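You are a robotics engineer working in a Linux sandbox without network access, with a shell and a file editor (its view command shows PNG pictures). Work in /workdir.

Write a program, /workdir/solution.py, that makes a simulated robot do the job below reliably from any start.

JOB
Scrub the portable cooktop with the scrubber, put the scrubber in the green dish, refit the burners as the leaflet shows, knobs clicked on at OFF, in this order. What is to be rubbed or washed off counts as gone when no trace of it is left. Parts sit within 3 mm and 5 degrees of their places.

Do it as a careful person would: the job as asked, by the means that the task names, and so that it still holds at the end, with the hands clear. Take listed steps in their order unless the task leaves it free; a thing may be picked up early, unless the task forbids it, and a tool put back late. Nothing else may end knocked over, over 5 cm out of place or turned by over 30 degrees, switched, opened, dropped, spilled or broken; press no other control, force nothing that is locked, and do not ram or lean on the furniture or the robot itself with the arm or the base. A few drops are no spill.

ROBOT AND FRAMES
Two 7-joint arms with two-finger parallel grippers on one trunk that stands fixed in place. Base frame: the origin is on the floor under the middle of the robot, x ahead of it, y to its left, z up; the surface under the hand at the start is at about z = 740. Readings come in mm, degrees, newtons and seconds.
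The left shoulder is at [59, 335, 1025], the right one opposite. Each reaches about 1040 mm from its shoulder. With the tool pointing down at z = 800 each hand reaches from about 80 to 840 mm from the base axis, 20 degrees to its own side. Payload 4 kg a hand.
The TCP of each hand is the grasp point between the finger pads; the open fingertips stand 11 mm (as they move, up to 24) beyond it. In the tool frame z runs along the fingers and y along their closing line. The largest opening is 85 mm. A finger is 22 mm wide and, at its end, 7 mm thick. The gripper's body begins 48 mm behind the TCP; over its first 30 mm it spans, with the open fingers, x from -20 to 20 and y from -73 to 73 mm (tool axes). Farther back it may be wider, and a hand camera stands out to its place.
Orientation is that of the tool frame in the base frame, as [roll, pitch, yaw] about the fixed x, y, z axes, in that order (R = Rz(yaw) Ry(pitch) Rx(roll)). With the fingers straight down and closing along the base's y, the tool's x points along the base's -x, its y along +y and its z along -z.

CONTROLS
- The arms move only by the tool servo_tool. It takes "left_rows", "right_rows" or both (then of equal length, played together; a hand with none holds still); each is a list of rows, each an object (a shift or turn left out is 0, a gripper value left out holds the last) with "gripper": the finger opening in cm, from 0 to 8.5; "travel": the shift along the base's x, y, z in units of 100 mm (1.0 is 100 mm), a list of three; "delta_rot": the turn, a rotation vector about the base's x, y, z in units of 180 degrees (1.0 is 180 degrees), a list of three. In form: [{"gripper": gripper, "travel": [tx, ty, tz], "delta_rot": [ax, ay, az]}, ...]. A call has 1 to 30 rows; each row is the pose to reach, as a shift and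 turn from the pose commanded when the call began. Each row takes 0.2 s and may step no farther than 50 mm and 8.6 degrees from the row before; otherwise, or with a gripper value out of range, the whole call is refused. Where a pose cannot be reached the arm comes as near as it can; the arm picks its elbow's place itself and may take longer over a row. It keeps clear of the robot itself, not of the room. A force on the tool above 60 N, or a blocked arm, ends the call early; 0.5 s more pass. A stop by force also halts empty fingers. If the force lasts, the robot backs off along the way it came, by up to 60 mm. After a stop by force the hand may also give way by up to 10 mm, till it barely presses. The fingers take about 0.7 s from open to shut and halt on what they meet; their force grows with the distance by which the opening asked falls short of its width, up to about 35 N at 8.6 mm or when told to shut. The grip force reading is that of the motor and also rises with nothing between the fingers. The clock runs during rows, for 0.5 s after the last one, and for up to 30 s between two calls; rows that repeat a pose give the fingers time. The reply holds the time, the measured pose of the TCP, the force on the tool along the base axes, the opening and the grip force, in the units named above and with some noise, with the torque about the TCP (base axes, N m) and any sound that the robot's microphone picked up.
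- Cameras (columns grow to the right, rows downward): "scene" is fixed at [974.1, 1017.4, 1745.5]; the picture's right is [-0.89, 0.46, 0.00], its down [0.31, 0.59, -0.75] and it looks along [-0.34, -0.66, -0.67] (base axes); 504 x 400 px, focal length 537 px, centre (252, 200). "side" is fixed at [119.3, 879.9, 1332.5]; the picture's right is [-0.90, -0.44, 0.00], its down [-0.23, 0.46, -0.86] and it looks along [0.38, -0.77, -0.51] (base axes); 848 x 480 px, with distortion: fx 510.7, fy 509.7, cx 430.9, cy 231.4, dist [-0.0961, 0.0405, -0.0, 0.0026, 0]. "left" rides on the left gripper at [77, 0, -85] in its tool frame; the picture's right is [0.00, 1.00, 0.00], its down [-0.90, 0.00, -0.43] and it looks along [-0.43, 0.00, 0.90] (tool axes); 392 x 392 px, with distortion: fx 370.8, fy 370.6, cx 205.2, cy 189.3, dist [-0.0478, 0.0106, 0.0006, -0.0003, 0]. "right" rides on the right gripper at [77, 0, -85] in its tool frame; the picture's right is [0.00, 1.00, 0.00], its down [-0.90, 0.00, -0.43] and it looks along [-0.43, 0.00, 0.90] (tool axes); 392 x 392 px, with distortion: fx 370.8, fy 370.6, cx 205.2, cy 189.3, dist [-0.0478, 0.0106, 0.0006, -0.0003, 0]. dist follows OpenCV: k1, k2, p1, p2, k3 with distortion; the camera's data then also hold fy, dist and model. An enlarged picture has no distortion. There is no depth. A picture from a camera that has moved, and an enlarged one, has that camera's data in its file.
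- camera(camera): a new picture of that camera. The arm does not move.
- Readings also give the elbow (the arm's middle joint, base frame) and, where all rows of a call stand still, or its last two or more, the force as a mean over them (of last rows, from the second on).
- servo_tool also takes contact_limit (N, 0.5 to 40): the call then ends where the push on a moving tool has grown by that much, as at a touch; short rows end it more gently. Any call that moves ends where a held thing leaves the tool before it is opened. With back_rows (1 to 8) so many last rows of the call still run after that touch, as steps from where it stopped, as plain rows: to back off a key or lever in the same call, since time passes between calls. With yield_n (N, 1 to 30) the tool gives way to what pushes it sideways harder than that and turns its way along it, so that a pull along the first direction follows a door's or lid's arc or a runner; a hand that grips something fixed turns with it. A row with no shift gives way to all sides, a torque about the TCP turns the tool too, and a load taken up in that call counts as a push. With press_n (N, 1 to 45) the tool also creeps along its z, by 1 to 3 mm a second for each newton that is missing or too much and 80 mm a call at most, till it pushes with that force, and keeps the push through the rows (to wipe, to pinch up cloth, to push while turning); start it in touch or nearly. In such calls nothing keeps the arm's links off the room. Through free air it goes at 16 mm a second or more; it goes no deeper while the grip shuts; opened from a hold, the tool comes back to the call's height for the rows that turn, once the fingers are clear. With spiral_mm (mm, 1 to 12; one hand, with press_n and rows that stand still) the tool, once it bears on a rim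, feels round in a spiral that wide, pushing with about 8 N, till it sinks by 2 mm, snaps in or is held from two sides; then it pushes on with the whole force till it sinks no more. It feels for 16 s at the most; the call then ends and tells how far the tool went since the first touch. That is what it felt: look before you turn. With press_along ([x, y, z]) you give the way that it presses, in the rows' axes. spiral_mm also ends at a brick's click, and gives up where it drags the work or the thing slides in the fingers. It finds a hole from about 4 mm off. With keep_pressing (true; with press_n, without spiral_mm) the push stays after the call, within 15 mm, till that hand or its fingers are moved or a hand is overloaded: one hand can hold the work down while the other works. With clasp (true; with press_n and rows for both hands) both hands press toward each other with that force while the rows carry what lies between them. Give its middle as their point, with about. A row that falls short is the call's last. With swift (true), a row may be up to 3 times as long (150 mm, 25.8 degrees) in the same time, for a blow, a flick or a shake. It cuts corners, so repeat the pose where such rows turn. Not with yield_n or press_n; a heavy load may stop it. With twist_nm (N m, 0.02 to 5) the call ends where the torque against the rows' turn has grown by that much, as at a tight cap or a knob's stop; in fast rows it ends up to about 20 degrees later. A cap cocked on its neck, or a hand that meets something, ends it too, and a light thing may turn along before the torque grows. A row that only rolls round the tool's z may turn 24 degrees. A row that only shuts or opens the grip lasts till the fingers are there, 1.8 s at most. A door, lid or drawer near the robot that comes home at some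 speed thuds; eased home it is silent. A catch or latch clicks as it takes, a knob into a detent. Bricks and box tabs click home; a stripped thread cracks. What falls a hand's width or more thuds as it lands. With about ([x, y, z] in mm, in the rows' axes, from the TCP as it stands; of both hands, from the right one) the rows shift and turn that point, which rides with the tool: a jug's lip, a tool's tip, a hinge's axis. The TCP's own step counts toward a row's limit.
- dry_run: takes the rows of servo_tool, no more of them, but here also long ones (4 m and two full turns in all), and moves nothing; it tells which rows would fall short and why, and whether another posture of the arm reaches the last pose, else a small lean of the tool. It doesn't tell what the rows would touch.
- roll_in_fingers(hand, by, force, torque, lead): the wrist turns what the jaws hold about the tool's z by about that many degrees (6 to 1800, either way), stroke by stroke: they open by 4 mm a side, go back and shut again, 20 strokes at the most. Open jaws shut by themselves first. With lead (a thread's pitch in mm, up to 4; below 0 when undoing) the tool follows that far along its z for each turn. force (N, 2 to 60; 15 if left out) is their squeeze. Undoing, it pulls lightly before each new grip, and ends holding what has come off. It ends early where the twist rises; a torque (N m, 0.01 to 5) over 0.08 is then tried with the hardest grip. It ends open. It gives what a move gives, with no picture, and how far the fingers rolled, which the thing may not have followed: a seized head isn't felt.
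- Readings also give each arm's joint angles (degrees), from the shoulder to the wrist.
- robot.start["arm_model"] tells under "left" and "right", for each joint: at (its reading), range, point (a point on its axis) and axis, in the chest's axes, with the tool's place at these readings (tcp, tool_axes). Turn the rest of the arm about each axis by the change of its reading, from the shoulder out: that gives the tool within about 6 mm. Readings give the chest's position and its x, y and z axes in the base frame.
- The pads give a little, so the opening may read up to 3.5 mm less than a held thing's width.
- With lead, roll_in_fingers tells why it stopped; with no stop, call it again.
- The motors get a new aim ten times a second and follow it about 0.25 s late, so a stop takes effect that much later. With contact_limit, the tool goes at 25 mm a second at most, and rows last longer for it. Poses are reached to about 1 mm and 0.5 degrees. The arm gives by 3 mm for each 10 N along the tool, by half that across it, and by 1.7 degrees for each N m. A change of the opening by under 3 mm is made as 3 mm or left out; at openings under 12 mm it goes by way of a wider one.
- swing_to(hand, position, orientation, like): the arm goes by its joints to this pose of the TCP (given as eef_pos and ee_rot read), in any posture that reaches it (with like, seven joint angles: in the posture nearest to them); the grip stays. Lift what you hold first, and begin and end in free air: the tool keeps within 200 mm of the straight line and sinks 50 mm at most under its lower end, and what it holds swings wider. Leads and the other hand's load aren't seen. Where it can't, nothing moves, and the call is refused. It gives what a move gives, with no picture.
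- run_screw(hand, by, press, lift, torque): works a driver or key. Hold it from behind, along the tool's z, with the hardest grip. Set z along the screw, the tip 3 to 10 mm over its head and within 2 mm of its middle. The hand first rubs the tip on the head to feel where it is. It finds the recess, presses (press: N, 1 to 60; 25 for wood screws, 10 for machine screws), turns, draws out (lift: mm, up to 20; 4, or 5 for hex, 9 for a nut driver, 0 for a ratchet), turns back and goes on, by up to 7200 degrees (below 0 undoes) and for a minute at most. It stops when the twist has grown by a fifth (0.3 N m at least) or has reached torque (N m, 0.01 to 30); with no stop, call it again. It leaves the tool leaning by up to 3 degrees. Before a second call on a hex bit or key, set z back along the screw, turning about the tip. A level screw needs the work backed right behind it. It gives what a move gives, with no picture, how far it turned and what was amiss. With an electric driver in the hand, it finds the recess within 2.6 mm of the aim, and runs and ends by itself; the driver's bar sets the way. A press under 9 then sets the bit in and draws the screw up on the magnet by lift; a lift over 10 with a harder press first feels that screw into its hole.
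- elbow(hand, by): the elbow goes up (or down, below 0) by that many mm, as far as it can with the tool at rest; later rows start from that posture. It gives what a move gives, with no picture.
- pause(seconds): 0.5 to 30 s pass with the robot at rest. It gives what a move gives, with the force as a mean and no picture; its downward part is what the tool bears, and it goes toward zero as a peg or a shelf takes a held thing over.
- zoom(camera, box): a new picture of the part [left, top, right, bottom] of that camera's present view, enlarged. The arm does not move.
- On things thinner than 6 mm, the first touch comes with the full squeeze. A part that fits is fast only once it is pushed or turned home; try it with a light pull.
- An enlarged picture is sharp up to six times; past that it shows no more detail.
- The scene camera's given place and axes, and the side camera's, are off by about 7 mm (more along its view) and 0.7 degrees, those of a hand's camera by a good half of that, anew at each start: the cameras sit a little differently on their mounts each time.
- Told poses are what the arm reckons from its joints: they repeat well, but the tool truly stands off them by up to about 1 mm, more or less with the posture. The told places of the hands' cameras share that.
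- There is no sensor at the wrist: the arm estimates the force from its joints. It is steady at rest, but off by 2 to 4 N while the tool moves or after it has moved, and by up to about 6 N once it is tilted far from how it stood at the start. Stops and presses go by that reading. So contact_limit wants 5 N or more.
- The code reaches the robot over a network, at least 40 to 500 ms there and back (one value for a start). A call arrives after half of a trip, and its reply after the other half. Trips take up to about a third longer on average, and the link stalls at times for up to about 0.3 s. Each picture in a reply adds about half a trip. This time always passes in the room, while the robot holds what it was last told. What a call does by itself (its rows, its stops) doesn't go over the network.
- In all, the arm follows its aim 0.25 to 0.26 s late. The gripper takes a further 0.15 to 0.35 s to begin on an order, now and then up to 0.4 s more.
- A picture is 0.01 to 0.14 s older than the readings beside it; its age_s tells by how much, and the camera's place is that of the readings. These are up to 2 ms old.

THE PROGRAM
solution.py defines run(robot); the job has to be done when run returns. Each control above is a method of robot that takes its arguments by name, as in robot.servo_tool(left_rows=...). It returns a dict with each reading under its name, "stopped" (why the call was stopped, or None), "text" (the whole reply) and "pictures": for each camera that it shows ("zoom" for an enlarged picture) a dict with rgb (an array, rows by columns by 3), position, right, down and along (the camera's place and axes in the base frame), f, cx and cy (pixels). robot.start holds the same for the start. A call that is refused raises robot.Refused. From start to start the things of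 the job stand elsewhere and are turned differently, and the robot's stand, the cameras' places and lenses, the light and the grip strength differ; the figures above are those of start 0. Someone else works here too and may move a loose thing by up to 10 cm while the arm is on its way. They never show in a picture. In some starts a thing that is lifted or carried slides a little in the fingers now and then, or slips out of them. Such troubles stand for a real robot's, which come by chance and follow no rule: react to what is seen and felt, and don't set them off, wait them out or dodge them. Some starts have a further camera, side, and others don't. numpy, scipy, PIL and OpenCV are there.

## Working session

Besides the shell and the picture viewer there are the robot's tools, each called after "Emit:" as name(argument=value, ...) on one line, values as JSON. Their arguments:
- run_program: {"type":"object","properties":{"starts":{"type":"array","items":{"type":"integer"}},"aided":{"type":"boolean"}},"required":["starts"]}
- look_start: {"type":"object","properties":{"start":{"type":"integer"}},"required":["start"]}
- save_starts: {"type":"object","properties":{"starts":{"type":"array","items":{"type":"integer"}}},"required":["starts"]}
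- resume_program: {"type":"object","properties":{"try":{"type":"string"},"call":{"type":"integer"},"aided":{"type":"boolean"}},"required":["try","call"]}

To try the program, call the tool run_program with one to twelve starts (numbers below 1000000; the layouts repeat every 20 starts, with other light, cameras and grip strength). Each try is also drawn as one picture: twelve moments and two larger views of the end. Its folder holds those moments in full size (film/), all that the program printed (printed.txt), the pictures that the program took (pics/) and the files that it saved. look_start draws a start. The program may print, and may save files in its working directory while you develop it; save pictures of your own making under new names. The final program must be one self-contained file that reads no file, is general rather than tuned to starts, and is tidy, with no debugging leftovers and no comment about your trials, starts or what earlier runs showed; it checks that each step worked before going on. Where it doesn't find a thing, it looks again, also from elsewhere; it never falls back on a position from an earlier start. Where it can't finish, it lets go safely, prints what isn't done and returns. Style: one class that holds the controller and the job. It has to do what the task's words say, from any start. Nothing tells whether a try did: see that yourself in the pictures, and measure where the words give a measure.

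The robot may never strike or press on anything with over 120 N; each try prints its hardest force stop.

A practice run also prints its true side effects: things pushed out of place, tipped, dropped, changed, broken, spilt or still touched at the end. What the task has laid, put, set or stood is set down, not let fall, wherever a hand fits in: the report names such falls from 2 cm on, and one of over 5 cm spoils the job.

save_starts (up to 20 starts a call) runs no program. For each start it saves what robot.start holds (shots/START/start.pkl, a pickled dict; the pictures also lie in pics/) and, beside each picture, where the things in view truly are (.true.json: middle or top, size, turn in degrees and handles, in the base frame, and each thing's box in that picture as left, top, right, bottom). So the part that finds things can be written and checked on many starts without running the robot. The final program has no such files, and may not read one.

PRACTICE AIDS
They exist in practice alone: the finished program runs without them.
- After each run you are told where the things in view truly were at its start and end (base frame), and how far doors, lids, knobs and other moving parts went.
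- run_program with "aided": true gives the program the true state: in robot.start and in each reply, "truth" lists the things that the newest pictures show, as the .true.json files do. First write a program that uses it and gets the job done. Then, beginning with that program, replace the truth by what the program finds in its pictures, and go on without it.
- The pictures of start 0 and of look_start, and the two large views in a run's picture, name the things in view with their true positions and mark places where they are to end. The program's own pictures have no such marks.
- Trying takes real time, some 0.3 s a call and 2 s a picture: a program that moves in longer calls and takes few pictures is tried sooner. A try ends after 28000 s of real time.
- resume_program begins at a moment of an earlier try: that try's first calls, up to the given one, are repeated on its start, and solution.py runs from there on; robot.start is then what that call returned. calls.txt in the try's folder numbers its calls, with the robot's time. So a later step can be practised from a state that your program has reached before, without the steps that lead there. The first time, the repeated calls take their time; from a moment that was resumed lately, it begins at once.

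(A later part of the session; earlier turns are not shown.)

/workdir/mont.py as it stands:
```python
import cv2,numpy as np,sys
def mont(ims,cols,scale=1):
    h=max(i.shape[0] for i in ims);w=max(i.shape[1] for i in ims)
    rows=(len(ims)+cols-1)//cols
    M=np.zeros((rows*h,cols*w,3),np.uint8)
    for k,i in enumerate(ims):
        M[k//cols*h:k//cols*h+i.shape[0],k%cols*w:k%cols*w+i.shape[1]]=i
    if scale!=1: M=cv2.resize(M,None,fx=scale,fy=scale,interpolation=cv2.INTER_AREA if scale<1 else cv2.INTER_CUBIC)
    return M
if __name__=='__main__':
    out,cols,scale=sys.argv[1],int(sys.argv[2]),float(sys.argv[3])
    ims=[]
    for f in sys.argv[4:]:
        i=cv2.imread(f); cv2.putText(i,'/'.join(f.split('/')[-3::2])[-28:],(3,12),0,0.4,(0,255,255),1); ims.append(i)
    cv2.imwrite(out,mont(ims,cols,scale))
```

View /workdir/v/a.png

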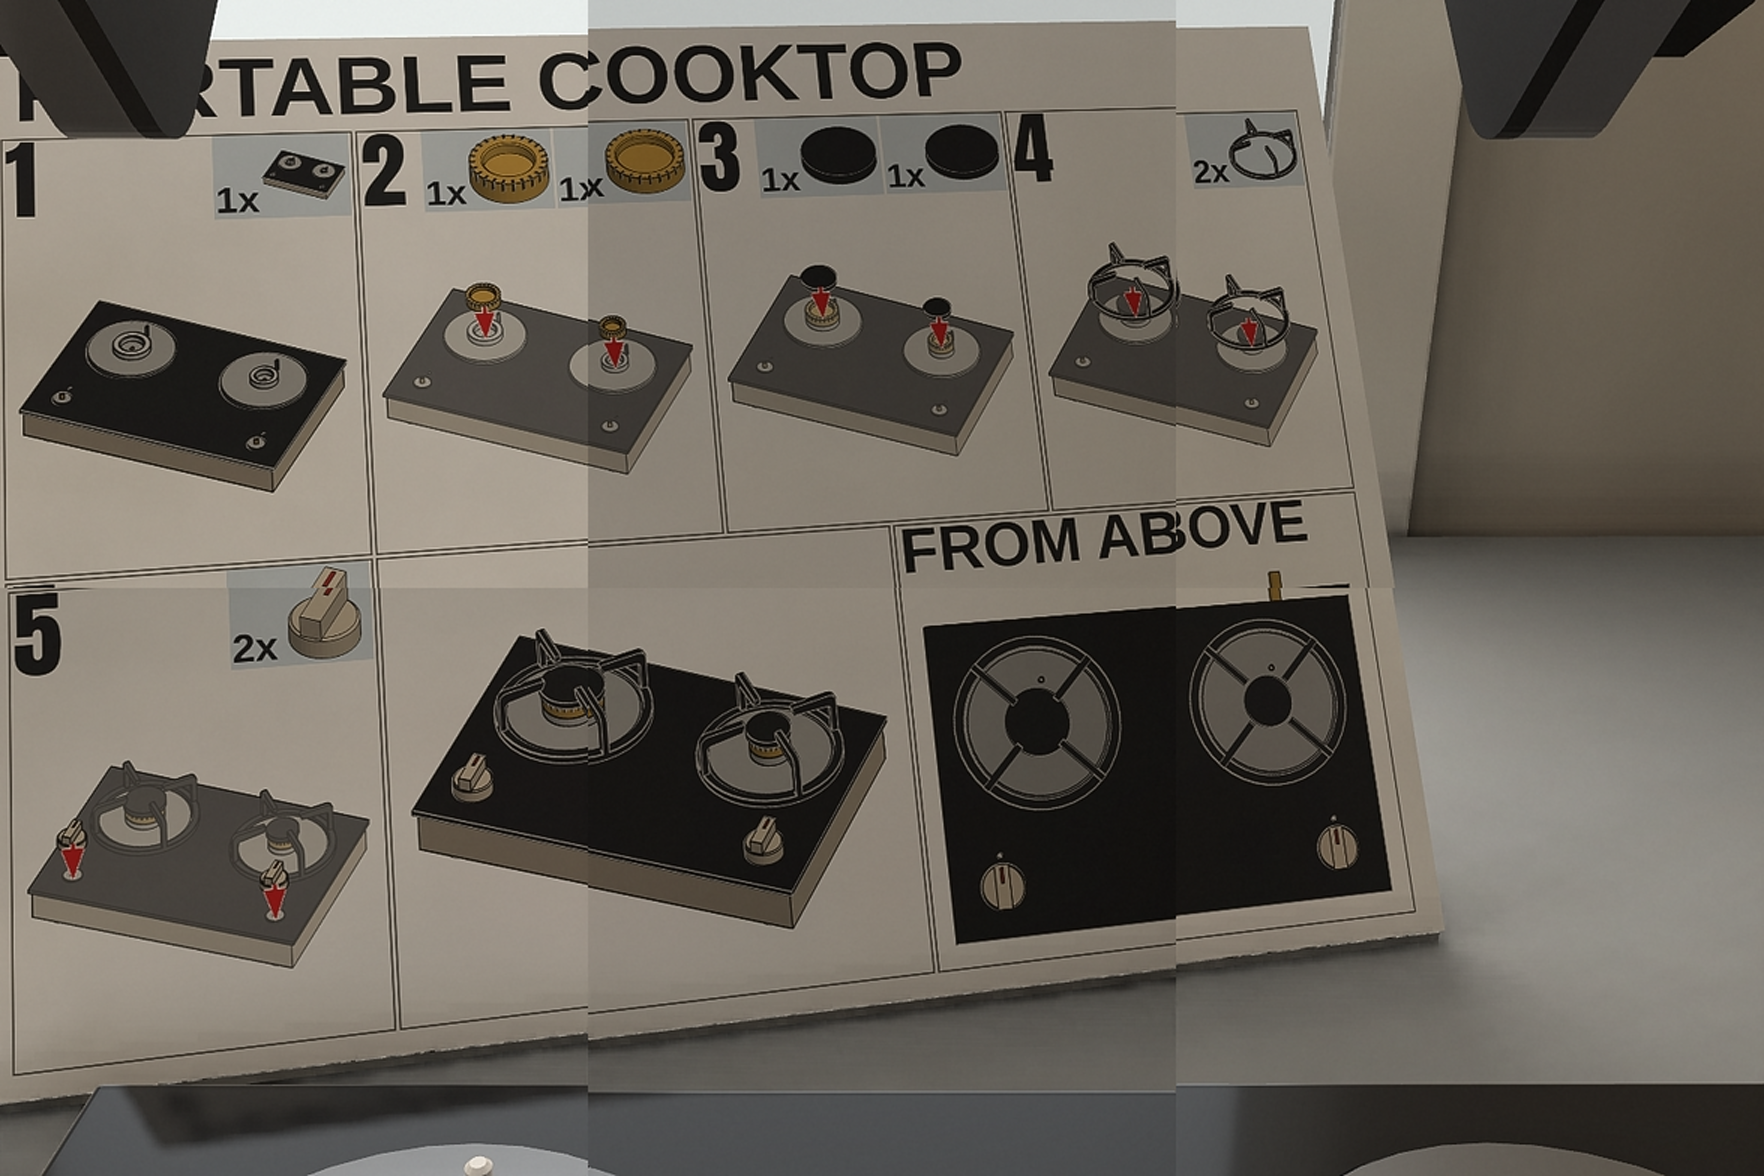

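View /workdir/v/b.png

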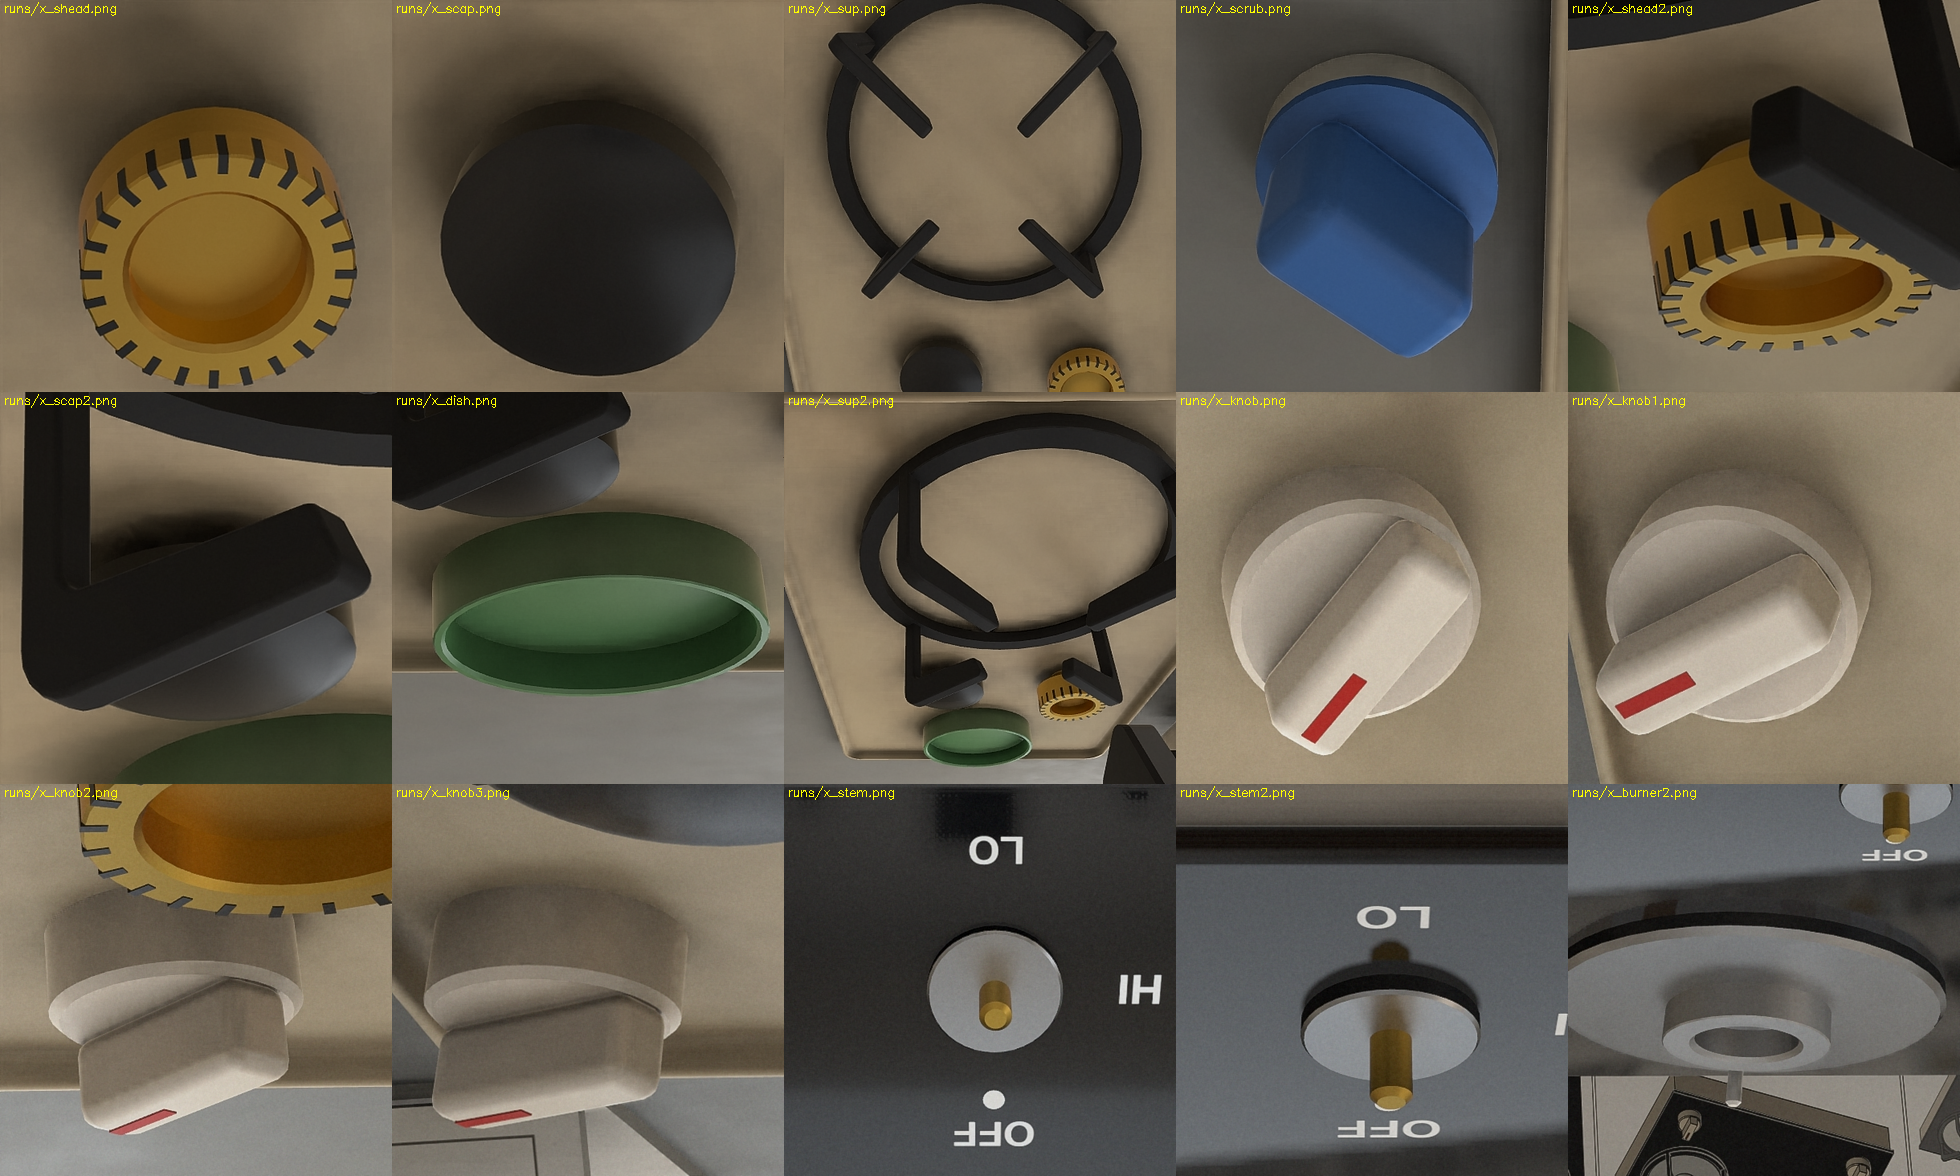

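```bash
cd /workdir; python3 - <<'E'
import pickle,numpy as np
for s in range(20):
    d=pickle.load(open(f'shots/{s}/start.pkl','rb'))
    p=d['pictures']['left'];q=d['pictures']['right']
    print(s,d['left_joint angles'],d['right_joint angles'],d['left_ee_rot'],d['right_ee_rot'],d['chest position'],p['cx'],p['cy'],p['dist'][0],q['cx'],q['cy'],np.round(p['position']-d['left_eef_pos'],1))
E
python3 mont.py v/a.png 6 0.85 shots/{1,3,5,6,7,8,11,15,16}/pics/000_{right,left}.png
```

```text
0 [-10.3, 15.1, -21.2, 90.2, 5.6, 75.8, 168.3] [2.7, 18.1, -34.7, 74.6, 10.2, 90.4, 144.0] [180.0, 0.0, 180.0] [-179.9, 0.0, 180.0] [-0.1, -0.1, 1024.8] 205.2 189.3 -0.0478 205.2 189.3 [-76.8   1.3  84.6]
1 [-14.5, 23.9, -33.5, 81.5, 13.1, 78.4, 160.6] [-18.0, 30.1, -55.3, 79.7, 24.6, 82.8, 143.4] [-179.9, 0.1, 180.0] [-179.9, 0.0, 179.9] [-0.1, 0.0, 1024.8] 205.2 189.3 -0.0478 205.2 189.3 [-76.8   0.7  83.1]
2 [2.2, 9.8, -21.5, 85.6, 3.6, 85.3, 156.3] [-8.1, 18.2, -45.8, 81.0, 13.0, 86.2, 142.9] [-180.0, 0.0, 180.0] [-180.0, 0.1, -180.0] [-0.1, 0.1, 1024.8] 205.2 189.3 -0.0478 205.2 189.3 [-77.7   0.7  84.7]
3 [7.0, 15.2, -24.8, 76.5, 6.3, 89.7, 148.8] [-35.2, 30.7, -75.1, 79.4, 29.6, 91.6, 143.3] [180.0, 0.1, -179.9] [180.0, 0.0, -180.0] [-0.1, -0.2, 1025.0] 205.2 189.3 -0.0478 205.2 189.3 [-77.9  -0.6  84.5]
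4 [-20.4, 23.0, -47.1, 81.7, 16.8, 82.5, 153.5] [7.0, 19.1, -31.5, 71.9, 9.9, 91.6, 143.1] [-180.0, 0.0, 179.9] [180.0, 0.0, 180.0] [-0.1, 0.1, 1024.6] 205.2 189.3 -0.0478 205.2 189.3 [-76.9  -0.7  84.6]
5 [55.7, 20.6, 73.0, 85.0, -19.7, 88.8, -163.3] [-2.9, 14.1, -34.8, 76.4, 8.0, 91.9, 149.2] [-180.0, 0.0, -180.0] [-180.0, 0.0, -179.9] [0.0, -0.0, 1024.8] 205.2 189.3 -0.0478 205.2 189.3 [-76.8   0.8  84.4]
6 [-20.3, 30.6, -57.2, 82.1, 25.7, 81.1, 142.8] [-10.7, 28.7, -45.9, 77.0, 20.3, 82.6, 145.8] [180.0, 0.0, 180.0] [-180.0, 0.0, -180.0] [0.0, -0.0, 1025.0] 205.2 189.3 -0.0478 205.2 189.3 [-77.5   1.1  84.6]
7 [-8.5, 16.8, -23.6, 84.6, 6.8, 80.1, 164.7] [7.4, 22.1, -32.9, 81.6, 12.0, 79.8, 139.6] [-180.0, 0.0, 179.9] [180.0, 0.0, -180.0] [0.1, 0.0, 1024.8] 205.2 189.3 -0.0478 205.2 189.3 [-76.4  -0.7  84.8]
8 [1.5, 32.0, -36.8, 72.3, 18.7, 81.6, 143.2] [-38.0, 34.5, -82.3, 81.6, 34.3, 92.6, 138.9] [-180.0, 0.0, -179.9] [180.0, 0.1, 179.9] [-0.1, -0.1, 1024.9] 205.2 189.3 -0.0478 205.2 189.3 [-76.4   0.7  84.7]
9 [-37.0, 25.2, -67.9, 81.3, 23.2, 88.7, 150.6] [35.7, 10.4, -3.1, 78.7, 0.6, 90.9, 141.3] [180.0, 0.0, 180.0] [180.0, 0.0, -180.0] [0.1, 0.1, 1025.2] 205.2 189.3 -0.0478 205.2 189.3 [-76.9   0.9  84.6]
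10 [-3.0, 23.5, -28.3, 78.6, 11.0, 80.6, 154.9] [-8.4, 18.1, -44.8, 85.2, 12.7, 81.9, 143.2] [-180.0, 0.0, -179.9] [180.0, 0.0, 180.0] [-0.0, -0.0, 1024.7] 205.2 189.3 -0.0478 205.2 189.3 [-77.8  -0.6  84.6]
11 [5.3, 6.2, -13.1, 85.5, 1.4, 88.5, 161.7] [7.8, 23.3, -33.2, 82.8, 12.7, 77.7, 138.4] [-180.0, 0.0, 179.9] [179.9, 0.0, 180.0] [0.0, -0.1, 1024.6] 205.2 189.3 -0.0478 205.2 189.3 [-78.2   0.6  84.6]
12 [-10.7, 12.3, -38.3, 88.8, 7.7, 81.6, 151.9] [7.5, 18.6, -30.2, 70.4, 9.3, 93.4, 144.1] [-180.0, 0.0, 180.0] [-179.9, 0.0, 179.9] [0.2, -0.0, 1024.7] 205.2 189.3 -0.0478 205.2 189.3 [-75.7  -0.3  84.7]
13 [4.8, 22.5, -36.1, 82.7, 13.3, 79.3, 138.7] [-29.9, 30.1, -68.8, 79.3, 27.9, 88.9, 143.5] [179.9, -0.1, 180.0] [180.0, 0.1, 180.0] [-0.1, 0.1, 1024.7] 205.2 189.3 -0.0478 205.2 189.3 [-75.5   0.1  84.7]
14 [-0.4, 11.4, -27.3, 81.9, 5.2, 87.9, 153.4] [-16.9, 14.8, -49.0, 86.7, 11.2, 83.5, 147.6] [180.0, 0.1, -179.9] [179.9, 0.1, -180.0] [-0.2, -0.1, 1025.0] 205.2 189.3 -0.0478 205.2 189.3 [-76.7   1.3  84.6]
15 [21.8, 36.9, -20.5, 44.8, 12.4, 99.9, 143.7] [-49.2, 28.7, -83.6, 83.4, 28.6, 92.7, 147.9] [180.0, 0.0, -179.9] [-180.0, 0.1, -180.0] [-0.2, -0.1, 1024.9] 205.2 189.3 -0.0478 205.2 189.3 [-75.8  -0.6  84.7]
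16 [-38.2, 27.8, -72.1, 82.9, 26.3, 88.0, 147.3] [1.5, 21.1, -37.9, 83.6, 13.0, 79.6, 140.1] [180.0, 0.0, -179.9] [-180.0, 0.0, -180.0] [-0.1, -0.0, 1024.8] 205.2 189.3 -0.0478 205.2 189.3 [-78.3  -0.4  84.6]
17 [-3.2, 16.2, -37.4, 80.9, 9.8, 86.2, 146.3] [-36.3, 34.6, -80.8, 81.6, 34.2, 91.6, 138.6] [179.9, 0.0, 180.0] [179.9, 0.2, -179.9] [0.0, -0.1, 1025.0] 205.2 189.3 -0.0478 205.2 189.3 [-77.8  -0.2  84.6]
18 [7.4, 18.4, -29.5, 75.0, 8.9, 88.8, 144.3] [-38.0, 34.5, -82.3, 81.4, 34.1, 92.7, 139.1] [180.0, 0.0, -180.0] [180.0, 0.0, -180.0] [0.0, 0.0, 1024.9] 205.2 189.3 -0.0478 205.2 189.3 [-77.7  -0.3  84.5]
19 [16.4, 21.1, -22.6, 70.6, 7.9, 89.8, 142.3] [-32.3, 33.2, -71.7, 85.6, 31.6, 83.8, 140.0] [180.0, 0.0, -180.0] [-180.0, 0.1, 180.0] [0.1, 0.0, 1024.8] 205.2 189.3 -0.0478 205.2 189.3 [-77.6   0.1  84.6]
```

View /workdir/v/a.png

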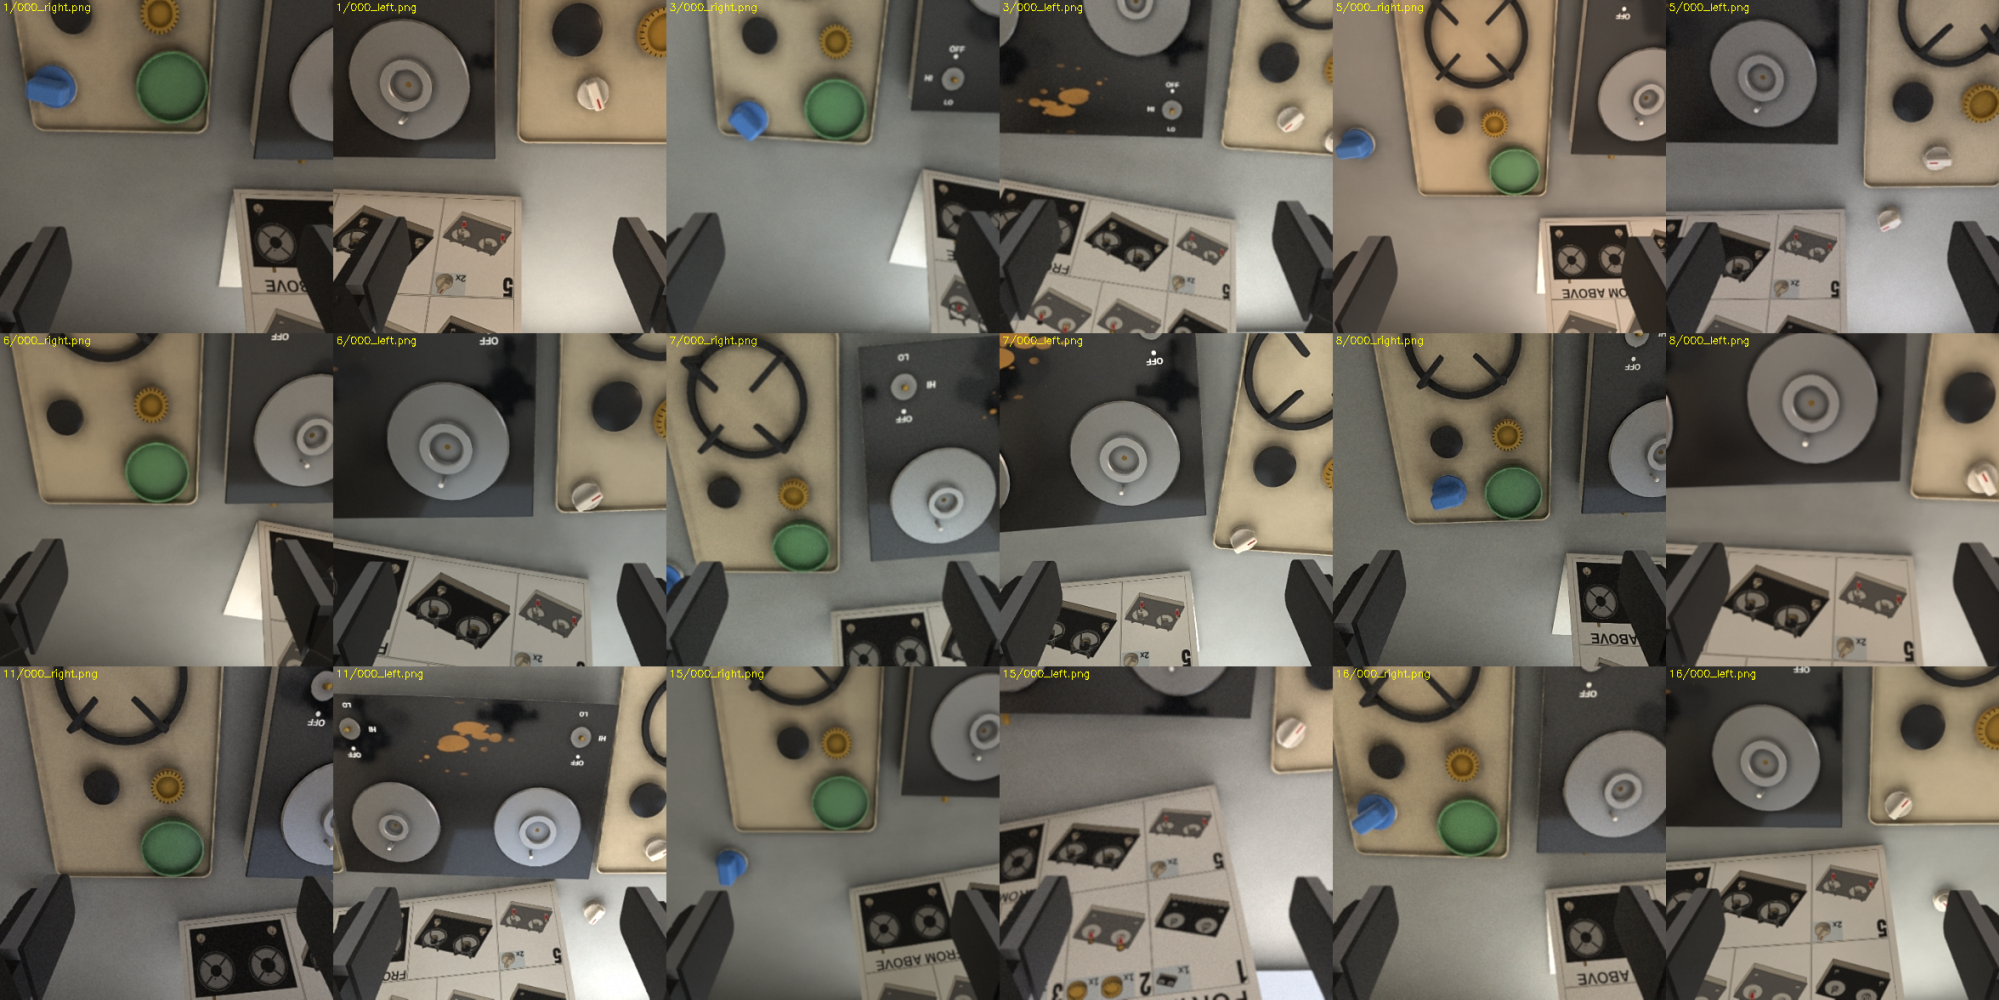

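```bash
cd /workdir; cat > base.py <<'E'
import numpy as np, cv2, pickle
from scipy.spatial.transform import Rotation as Rot

def rz(a): return Rot.from_euler('z', a, degrees=True).as_matrix()
def down(yaw=0., lean=0.):
    return rz(yaw) @ Rot.from_euler('y', -lean, degrees=True).as_matrix() @ np.diag([-1., 1., -1.])
def wrap(a, p=360.): return (a + p/2) % p - p/2
SH = {'left': np.array([59., 335, 1025]), 'right': np.array([59., -335, 1025])}
SIDE = {'left': 1, 'right': -1}
class X:
    def __init__(s, robot):
        s.r = robot; s.last = robot.start; s.n = 0; s.data = {}
    def pose(s, h): return np.array(s.last[h+'_eef_pos']), Rot.from_euler('xyz', s.last[h+'_ee_rot'], degrees=True).as_matrix()
    def yaw(s, h):
        y = s.pose(h)[1][:, 1]; return np.degrees(np.arctan2(-y[0], y[1]))
    def az(s, h, p): d = np.array(p) - SH[h]; return np.degrees(np.arctan2(d[1], d[0]))
    def show(s, h, tag):
        L = s.last
        extra = [l for l in L['text'].split('\n') if not l.startswith(('t:', 'left_', 'right_', 'chest', 'left joints', 'right joints'))]
        print(tag, h, L[h+'_eef_pos'], L[h+'_ee_rot'], 'F', L[h+'_contact_force'], 'T', L[h+'_torque'], 'w', L[h+'_width'], L[h+'_grasp_force'], 'q', [int(q) for q in L[h+'_joint angles']], L['stopped'], L['t'], extra)
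    def move(s, h, p, yaw=None, lean=0., grip=None, step=45., hold=0, **kw):
        p0, R0 = s.pose(h); y0 = s.yaw(h); p = np.array(p, float)
        yaw = y0 if yaw is None else yaw
        q = s.last[h+'_joint angles'][6] + SIDE[h]*(s.az(h, p) - s.az(h, p0))
        dy = min((wrap(yaw-y0)+k for k in (-360, 0, 360)), key=lambda d: abs(q - SIDE[h]*d))
        tilt = Rot.from_matrix(R0.T @ down(y0+0, lean)).as_rotvec()
        n = int(max(1, np.ceil(np.linalg.norm(p-p0)/step), np.ceil(np.hypot(dy, np.degrees(np.linalg.norm(tilt)))/8.)))
        P = [(p0+(p-p0)*i/n, rz(dy*i/n) @ R0 @ Rot.from_rotvec(tilt*i/n).as_matrix()) for i in range(1, n+1)]
        P += [P[-1]]*hold
        pa, Ra = p0, R0
        for k in range(0, len(P), 20):
            rows = []
            for pp, RR in P[k:k+20]:
                row = {'travel': ((pp-pa)/100).tolist(), 'delta_rot': (Rot.from_matrix(RR @ Ra.T).as_rotvec()/np.pi).tolist()}
                if grip is not None: row['gripper'] = grip/10
                rows.append(row)
            s.last = s.r.servo_tool(**{h+'_rows': rows}, **kw); pa, Ra = pp, RR
            if s.last['stopped'] or 'out of reach' in s.last['text']: break
        s.show(h, f'move {np.round(p,1).tolist()} {yaw:.0f} ->')
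        return s.last
    def grip(s, h, w, n=1):
        s.last = s.r.servo_tool(**{h+'_rows': [{'gripper': w/10}]*n}); s.show(h, f'grip {w}')
    def keep(s, name, r, key, h):
        pic = dict(r['pictures'][key]); pic['hand'] = h; pic['tool'] = s.pose(h); pic['truth'] = r.get('truth'); pic['width'] = r[h+'_width']
        cv2.imwrite(f'x_{name}.png', pic['rgb'][..., ::-1]); pickle.dump(pic, open(f'x_{name}.pkl', 'wb'))
    def cam(s, h, name):
        s.last = s.r.camera(camera=h); s.keep(name, s.last, h, h)
    def zoom(s, h, box, name):
        s.last = s.r.zoom(camera=h, box=[int(b) for b in box]); s.keep(name, s.last, 'zoom', h)
    def proj(s, h, P):
        p, R = s.pose(h)
        c = p + R @ np.array([77., 0, -85]); d = R.T @ (np.array(P, float) - c)
        z = d @ [-.431, 0, .902]
        return np.array([205.2 + 370.8*d[1]/z, 189.3 + 370.8*(d @ [-.902, 0, -.431])/z]), z
    def zat(s, h, P, size, name):
        (u, v), z = s.proj(h, P); a = min(196, max(33, size/2*370.8/z))
        u = np.clip(u, a, 392-a); v = np.clip(v, a, 392-a)
        return s.zoom(h, [u-a, v-a, u+a, v+a], name)
    def look(s, h, target, dist, yaw=0., lean=0.):
        R = down(yaw, lean)
        return s.move(h, np.array(target) - R @ np.array([-.431, 0, .902])*dist - R @ np.array([77., 0, -85]), yaw, lean, hold=1)
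E
cat > e1.py <<'E'
def run(robot):
    x = X(robot)
    x.move('right', [350, -400, 1050], -90)
    BL, BS, SL, SS = [610, 200, 800], [610, 0, 800], [470, 240, 800], [470, -40, 800]
    k = 0
    for yaw, lean, d in [(20, 0, 330), (60, 0, 260), (90, 30, 300), (135, 0, 260), (180, 0, 330), (225, 0, 260), (270, 30, 300), (300, -15, 260)]:
        x.look('left', [560, 210, 800], d, yaw, lean)
        x.cam('left', f'c{k}'); x.zat('left', BL, 150, f'bl{k}'); x.zat('left', BL, 80, f'blz{k}'); x.zat('left', SL, 80, f'sl{k}'); k += 1
    for yaw, lean, d in [(270, 0, 330), (180, 0, 300), (90, 30, 300), (20, 0, 280)]:
        x.look('left', [560, -10, 800], d, yaw, lean)
        x.cam('left', f'c{k}'); x.zat('left', BS, 150, f'bs{k}'); x.zat('left', BS, 80, f'bsz{k}'); x.zat('left', SS, 80, f'ss{k}'); k += 1
    for yaw, lean, d in [(30, 0, 280), (110, 20, 280), (180, 0, 280), (270, 30, 280)]:
        x.look('left', [590, 440, 760], d+30, yaw, lean)
        x.cam('left', f'c{k}')
        x.zat('left', [575,497,757], 75, f'lh{k}'); x.zat('left', [578,402,754], 75, f'lc{k}'); x.zat('left', [658,495,760], 65, f'kn{k}')
        x.look('left', [458, 443, 760], d+30, yaw, lean)
        x.zat('left', [458,443,771], 190, f'su{k}'); k += 1
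    x.move('left', [400, 450, 1050], 90)
    for yaw, lean, d in [(-30, 0, 280), (-110, 20, 280), (-180, 0, 280), (-270, 30, 280)]:
        x.look('right', [610, -215, 760], d+30, yaw, lean)
        x.cam('right', f'c{k}')
        x.zat('right', [594,-170,757], 65, f'sh{k}'); x.zat('right', [592,-247,754], 65, f'sc{k}'); x.zat('right', [683,-221,752], 110, f'di{k}')
        x.look('right', [472, -365, 760], d+30, yaw, lean)
        x.zat('right', [472,-365,762], 90, f'sb{k}'); k += 1
    for yaw, lean, d in [(-270, 0, 400), (-180, 0, 400), (-90, 25, 400),(-30, 0, 400)]:
        x.look('right', [540, 20, 800], d, yaw, lean)
        x.cam('right', f'c{k}'); x.zat('right', BS, 150, f'bs{k}'); x.zat('right', SS, 80, f'ss{k}'); k += 1
E
cat base.py e1.py > solution.py
```

```text
(no output)
```

Emit:
run_program(starts=[0], aided=true)

```text
start 0: the program crashed; ended at 5 s after 3 calls; force stops 0; side effects: none; picture: runs/004_start0/film.png
truly, at the start (base frame, mm): scrubber middle [472.0, -365.0, 762.0], turned 135.0 degrees; portable cooktop middle [562.0, 100.0, 783.0], turned -90.0 degrees; green dish top [683.0, -221.0, 749.0], turned -178.0 degrees; large burner head middle [575.0, 497.0, 755.0], turned -88.0 degrees; large burner cap middle [578.0, 402.0, 752.0], turned -88.0 degrees; pan support middle [458.0, 443.0, 771.0], turned -88.0 degrees; small burner head middle [594.0, -170.0, 755.0], turned -90.0 degrees; small burner cap middle [592.0, -247.0, 752.0], turned -81.0 degrees; pan support middle [475.0, -220.0, 771.0], turned -90.0 degrees; burner knob middle [658.0, 495.0, 758.0], turned -123.0 degrees; burner knob middle [668.0, 368.0, 758.0], turned -152.0 degrees; knob tray middle [545.0, 446.0, 745.0], turned -88.0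 degrees; scrubber tray middle [562.0, -220.0, 745.0], turned -90.0 degrees
truly, at the end (base frame, mm): scrubber middle [472.0, -365.0, 762.0], turned 135.0 degrees; portable cooktop middle [562.0, 100.0, 783.0], turned -90.0 degrees; green dish top [683.0, -221.0, 749.0], turned -178.0 degrees; large burner head middle [575.0, 497.0, 755.0], turned -88.0 degrees; large burner cap middle [578.0, 402.0, 752.0], turned -88.0 degrees; pan support middle [458.0, 443.0, 771.0], turned -88.0 degrees; small burner head middle [594.0, -170.0, 755.0], turned -90.0 degrees; small burner cap middle [592.0, -247.0, 752.0], turned -81.0 degrees; pan support middle [475.0, -220.0, 771.0], turned -90.0 degrees; burner knob middle [658.0, 495.0, 758.0], turned -123.0 degrees; burner knob middle [668.0, 368.0, 758.0], turned -152.0 degrees; knob tray middle [545.0, 446.0, 745.0], turned -88.0 degrees; scrubber tray middle [562.0, -220.0, 745.0], turned -90.0 degrees; portable cooktop leaflet middle [878.0, 168.0, 873.0], turned -79.0 degrees
move [350.0, -400.0, 1050.0] -90 -> right [350.1, -400.7, 1049.7] [-179.9, -0.2, 90.1] F [-0.2, 0.9, -0.1] T [-0.14, 0.11, 0.0] w 85.2 0.2 q [-24, 0, -9, 106, 0, 74, 104] None 3.0 []
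move [498.7, 187.7, 1012.7] 20 -> left [499.1, 186.8, 1012.2] [179.7, -0.2, -160.1] F [0.0, -1.6, 0.7] T [0.16, 0.08, -0.02] w 85.2 0.0 q [6, 23, -17, 83, 7, 73, 135] None 4.5 []
Traceback (most recent call last):
  File "solution.py", line 69, in run
    x.cam('left', f'c{k}'); x.zat('left', BL, 150, f'bl{k}'); x.zat('left', BL, 80, f'blz{k}'); x.zat('left', SL, 80, f'sl{k}'); k += 1
    ~~~~~^^^^^^^^^^^^^^^^^
  File "solution.py", line 47, in cam
    s.last = s.r.camera(camera=h); s.keep(name, s.last, h, h)
                                   ~~~~~~^^^^^^^^^^^^^^^^^^^^
  File "solution.py", line 44, in keep
    pic = dict(r['pictures'][key]); pic['hand'] = h; pic['tool'] = s.pose(h); pic['truth'] = r.get('truth'); pic['width'] = r[h+'_width']
                                                                   ~~~~~~^^^
  File "solution.py", line 13, in pose
    def pose(s, h): return np.array(s.last[h+'_eef_pos']), Rot.from_euler('xyz', s.last[h+'_ee_rot'], degrees=True).as_matrix()
                                    ~~~~~~^^^^^^^^^^^^^^
KeyError: 'left_eef_pos'
```

```bash
cd /workdir; cut -c1-250 runs/004_start0/printed.txt
```

```text
move [350.0, -400.0, 1050.0] -90 -> right [350.1, -400.7, 1049.7] [-179.9, -0.2, 90.1] F [-0.2, 0.9, -0.1] T [-0.14, 0.11, 0.0] w 85.2 0.2 q [-24, 0, -9, 106, 0, 74, 104] None 3.0 []
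move [498.7, 187.7, 1012.7] 20 -> left [499.1, 186.8, 1012.2] [179.7, -0.2, -160.1] F [0.0, -1.6, 0.7] T [0.16, 0.08, -0.02] w 85.2 0.0 q [6, 23, -17, 83, 7, 73, 135] None 4.5 []
Traceback (most recent call last):
  File "solution.py", line 69, in run
    x.cam('left', f'c{k}'); x.zat('left', BL, 150, f'bl{k}'); x.zat('left', BL, 80, f'blz{k}'); x.zat('left', SL, 80, f'sl{k}'); k += 1
    ~~~~~^^^^^^^^^^^^^^^^^
  File "solution.py", line 47, in cam
    s.last = s.r.camera(camera=h); s.keep(name, s.last, h, h)
                                   ~~~~~~^^^^^^^^^^^^^^^^^^^^
  File "solution.py", line 44, in keep
    pic = dict(r['pictures'][key]); pic['hand'] = h; pic['tool'] = s.pose(h); pic['truth'] = r.get('truth'); pic['width'] = r[h+'_width']
                                                                   ~~~~~~^^^
  File "solution.py", line 13, in pose
    def pose(s, h): return np.array(s.last[h+'_eef_pos']), Rot.from_euler('xyz', s.last[h+'_ee_rot'], degrees=True).as_matrix()
                                    ~~~~~~^^^^^^^^^^^^^^
KeyError: 'left_eef_pos'
```

```bash
cd /workdir; sed -i "s/s.last = s.r.camera(camera=h); s.keep(name, s.last, h, h)/s.keep(name, s.r.camera(camera=h), h, h)/; s/s.last = s.r.zoom(camera=h, box=\[int(b) for b in box\]); s.keep(name, s.last, 'zoom', h)/s.keep(name, s.r.zoom(camera=h, box=[int(b) for b in box]), 'zoom', h)/; s/pic\['width'\] = r\[/pic['width'] = s.last[/" base.py; cat base.py e1.py > solution.py
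```

```text
(no output)
```

Emit:
run_program(starts=[0], aided=true)

```text
start 0: the program ran to its end; ended at 110 s after 136 calls; force stops 1, the hardest at 60 N; side effects: none; picture: runs/005_start0/film.png
truly, at the start (base frame, mm): scrubber middle [472.0, -365.0, 762.0], turned 135.0 degrees; portable cooktop middle [562.0, 100.0, 783.0], turned -90.0 degrees; green dish top [683.0, -221.0, 749.0], turned -178.0 degrees; large burner head middle [575.0, 497.0, 755.0], turned -88.0 degrees; large burner cap middle [578.0, 402.0, 752.0], turned -88.0 degrees; pan support middle [458.0, 443.0, 771.0], turned -88.0 degrees; small burner head middle [594.0, -170.0, 755.0], turned -90.0 degrees; small burner cap middle [592.0, -247.0, 752.0], turned -81.0 degrees; pan support middle [475.0, -220.0, 771.0], turned -90.0 degrees; burner knob middle [658.0, 495.0, 758.0], turned -123.0 degrees; burner knob middle [668.0, 368.0, 758.0], turned -152.0 degrees; knob tray middle [545.0, 446.0, 745.0], turned -88.0 degrees; scrubber tray middle [562.0, -220.0, 745.0], turned -90.0 degrees
truly, at the end (base frame, mm): scrubber middle [472.0, -365.0, 762.0], turned 135.0 degrees; portable cooktop middle [562.0, 100.0, 783.0], turned -90.0 degrees; green dish top [683.0, -221.0, 749.0], turned -178.0 degrees; large burner head middle [575.0, 497.0, 755.0], turned -88.0 degrees; large burner cap middle [578.0, 402.0, 752.0], turned -88.0 degrees; pan support middle [458.0, 443.0, 771.0], turned -88.0 degrees; small burner head middle [594.0, -170.0, 755.0], turned -90.0 degrees; small burner cap middle [592.0, -247.0, 752.0], turned -81.0 degrees; pan support middle [475.0, -220.0, 771.0], turned -90.0 degrees; burner knob middle [658.0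, 495.0, 758.0], turned -123.0 degrees; burner knob middle [668.0, 368.0, 758.0], turned -152.0 degrees; knob tray middle [545.0, 446.0, 745.0], turned -88.0 degrees
 20.1, 70.0] F [-1.7, 1.0, 0.5] T [-0.15, -0.1, -0.06] w 85.2 0.0 q [28, 35, 14, 83, 8, 73, 50] None 80.9 []
move [666.6, -215.0, 954.6] -180 -> right [666.8, -214.9, 955.3] [-179.9, -0.2, -0.2] F [-2.5, -0.6, 0.2] T [0.01, -0.51, -0.24] w 85.2 0.1 q [20, 47, 23, 52, -17, 82, -1] None 84.0 []
move [528.6, -365.0, 954.6] -180 -> right [528.5, -365.6, 954.5] [-179.9, 0.1, -0.1] F [-0.6, 0.0, -0.2] T [-0.06, -0.21, -0.09] w 85.2 0.0 q [13, 27, 26, 90, -13, 65, 16] None 86.7 []
move [610.0, -361.3, 900.2] -270 -> right [610.9, -361.3, 900.0] [179.9, 30.1, -89.6] F [0.9, 1.4, -0.5] T [-0.13, 0.14, 0.16] w 85.2 0.0 q [-2, 49, 32, 72, -50, 85, -46] None 90.1 []
move [472.0, -511.3, 900.2] -270 -> right [575.7, -397.3, 900.1] [180.0, 29.9, -89.6] F [1.8, 2.5, -2.2] T [-0.05, 0.2, 0.11] w 85.2 0.1 q [-4, 47, 35, 77, -49, 85, -40] stopped in row 3 (right hand): the force on the tool passed its limit at 60 N (the readings are from after the stop); the commanded pose is now the measured one 92.1 ['the right forearm leant on something, up to 18 N', 'stops so far: 1, the hardest at 60 N', 'stopped in row 3 (right hand): the force on the tool passed its limit at 60 N (the readings are from after the stop); the commanded pose is now the measured one']
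move [540.0, -75.4, 1075.8] -270 -> right [539.8, -75.6, 1075.8] [-179.8, -0.1, -90.1] F [0.2, -0.4, 0.0] T [0.03, 0.0, -0.07] w 85.2 0.0 q [48, 36, 45, 57, -25, 94, -101] None 94.9 ['the right forearm leant on something, up to 9 N', 'stops so far: 1, the hardest at 60 N']
move [635.4, 20.0, 1075.8] -180 -> right [611.4, -5.4, 1074.8] [179.8, 0.1, -22.8] F [-1.1, 0.4, -0.2] T [-0.28, -0.15, 0.03] w 85.2 0.1 q [31, 59, 28, 3, -27, 118, -52] None 98.5 ['right hand out of reach, approached as far as the arm can: row 10 (row 10: joint 6 at its end (1 is at the shoulder); short by 12.0 mm and 8.0 degrees)', 'stops so far: 1, the hardest at 60 N']
move [540.0, 223.0, 1009.6] -90 -> right [605.8, 8.4, 1068.5] [-179.5, 1.2, -15.5] F [0.9, 0.6, -1.7] T [0.05, 0.1, 0.08] w 85.2 0.0 q [31, 59, 13, 2, -14, 117, -46] None 103.0 ['right hand out of reach, approached as far as the arm can: row 2 (row 2: joint 4, 6 at its end (1 is at the shoulder); short by 17.0 mm and 8.0 degrees)', 'stops so far: 1, the hardest at 60 N']
move [457.4, 67.7, 1075.8] -30 -> right [456.8, 69.3, 1076.9] [-179.9, 0.1, 150.0] F [0.1, 0.2, -0.4] T [-0.01, -0.08, 0.05] w 85.2 0.3 q [39, 37, -13, 49, 8, 94, 100] None 109.3 ['stops so far: 1, the hardest at 60 N']
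```

```bash
cd /workdir; cut -c1-250 runs/005_start0/printed.txt | head -20
```

```text
move [350.0, -400.0, 1050.0] -90 -> right [350.1, -400.7, 1049.7] [-179.9, -0.2, 90.1] F [-0.2, 0.9, -0.1] T [-0.14, 0.11, 0.0] w 85.2 0.2 q [-24, 0, -9, 106, 0, 74, 104] None 3.0 []
move [498.7, 187.7, 1012.7] 20 -> left [499.1, 186.8, 1012.2] [179.7, -0.2, -160.1] F [0.0, -1.6, 0.7] T [0.16, 0.08, -0.02] w 85.2 0.0 q [6, 23, -17, 83, 7, 73, 135] None 4.5 []
move [542.5, 179.6, 949.5] 60 -> left [542.4, 180.9, 950.0] [-179.5, 0.1, -119.8] F [-1.1, -0.1, 1.1] T [0.06, -0.14, -0.11] w 85.2 0.1 q [12, 31, -7, 82, 4, 65, 99] None 7.4 []
move [560.0, 71.9, 934.6] 90 -> left [559.6, 71.6, 934.7] [179.7, 30.1, -90.1] F [0.0, 0.0, -1.3] T [-0.02, 0.08, -0.01] w 85.2 0.0 q [42, 54, 8, 48, 17, 96, 52] None 10.2 []
move [584.8, 185.2, 949.5] 135 -> left [584.8, 185.5, 950.0] [-179.8, 0.0, -45.0] F [-0.3, -1.1, 0.1] T [0.11, -0.16, -0.01] w 85.2 0.0 q [21, 36, 10, 73, -6, 70, 34] None 13.3 []
move [625.2, 210.0, 1012.7] 180 -> left [625.0, 210.0, 1011.8] [179.7, -0.1, 0.1] F [-0.3, 0.2, 0.8] T [0.0, -0.15, -0.1] w 85.2 0.0 q [21, 39, 20, 57, -13, 85, -4] None 16.3 []
move [584.8, 234.8, 949.5] 225 -> left [584.6, 234.4, 949.9] [179.9, 0.0, 44.8] F [-1.2, -2.9, -1.0] T [0.41, -0.16, -0.07] w 85.2 0.0 q [27, 36, 31, 77, -19, 71, -40] None 19.2 []
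move [560.0, 348.1, 934.6] 270 -> left [560.2, 348.7, 934.2] [-179.8, 30.0, 90.2] F [-0.2, -1.3, 0.2] T [0.29, -0.08, -0.1] w 85.2 0.1 q [-1, 39, 30, 83, -45, 82, -46] None 22.2 []
move [562.4, 205.8, 953.5] 300 -> left [562.6, 205.6, 953.6] [-179.8, -14.8, 119.9] F [-0.9, 0.2, -0.6] T [-0.02, -0.12, -0.08] w 85.2 0.0 q [43, 47, 53, 67, -23, 88, -116] None 25.3 []
move [560.0, 55.2, 1012.7] 270 -> left [560.0, 54.5, 1013.0] [179.9, -0.3, 90.3] F [-0.7, -0.8, 0.7] T [0.05, 0.03, -0.06] w 85.2 0.1 q [48, 41, 43, 59, -26, 88, -102] None 27.9 []
move [612.3, -10.0, 985.6] 180 -> left [612.6, -9.2, 985.0] [180.0, 0.4, -0.1] F [-0.3, -1.8, -0.8] T [0.26, 0.0, 0.03] w 85.2 0.0 q [37, 53, 23, 34, -18, 94, -24] None 32.0 []
move [560.0, -148.1, 934.6] 90 -> left [601.4, -38.4, 975.2] [-179.8, 6.2, -19.0] F [-1.4, -0.9, -0.9] T [0.14, -0.12, -0.01] w 85.2 0.0 q [34, 67, 19, 5, -20, 114, -14] None 34.2 ['left hand out of reach, approached as far as the arm can: row 3 (row
move [519.0, -24.9, 967.6] 20 -> left [519.1, -25.2, 967.5] [179.8, 0.3, -160.1] F [0.3, -1.0, 0.0] T [0.24, 0.05, -0.02] w 85.2 0.0 q [36, 40, -2, 61, 2, 77, 121] None 39.5 []
move [541.0, 411.7, 954.6] 30 -> left [540.4, 412.6, 954.3] [-179.9, 0.1, -149.9] F [-1.4, -1.9, 0.5] T [0.4, -0.17, -0.04] w 85.2 0.1 q [-8, 28, 2, 86, -1, 65, 160] None 43.2 []
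move [409.0, 414.7, 954.6] 30 -> left [408.9, 414.1, 954.5] [180.0, 0.0, -149.8] F [0.6, -1.8, -0.7] T [0.2, 0.12, -0.12] w 85.2 0.1 q [-10, 13, 3, 109, 0, 57, 164] None 45.5 []
move [631.0, 327.5, 923.5] 110 -> left [631.5, 327.4, 923.6] [-180.0, 19.8, -70.1] F [-1.0, -0.1, 0.0] T [-0.01, -0.14, -0.14] w 85.2 0.0 q [19, 49, 23, 58, 1, 82, 67] None 48.8 []
move [499.0, 330.5, 923.5] 110 -> left [498.6, 331.0, 923.5] [-179.9, 19.7, -70.2] F [-1.0, -0.8, -0.9] T [0.22, -0.16, -0.13] w 85.2 0.1 q [27, 32, 25, 92, 5, 66, 62] None 51.3 []
move [646.6, 440.0, 954.6] 180 -> left [646.7, 439.4, 954.9] [179.9, 0.3, 0.0] F [-1.2, -3.0, 0.5] T [0.37, -0.24, 0.0] w 85.2 0.0 q [4, 46, 34, 59, -24, 81, 25] None 54.4 []
move [514.6, 443.0, 954.6] 180 -> left [514.3, 443.3, 954.5] [179.8, -0.2, 0.0] F [-0.5, -0.9, 1.2] T [0.11, 0.02, -0.05] w 85.2 0.0 q [10, 29, 37, 91, -19, 66, 31] None 56.6 []
move [590.0, 586.3, 900.2] 270 -> left [590.3, 586.9, 900.2] [-179.7, 30.1, 90.3] F [-1.0, -2.0, 1.6] T [0.42, -0.12, -0.07] w 85.2 0.0 q [-25, 62, 39, 43, -53, 106, -39] None 60.1 []
```

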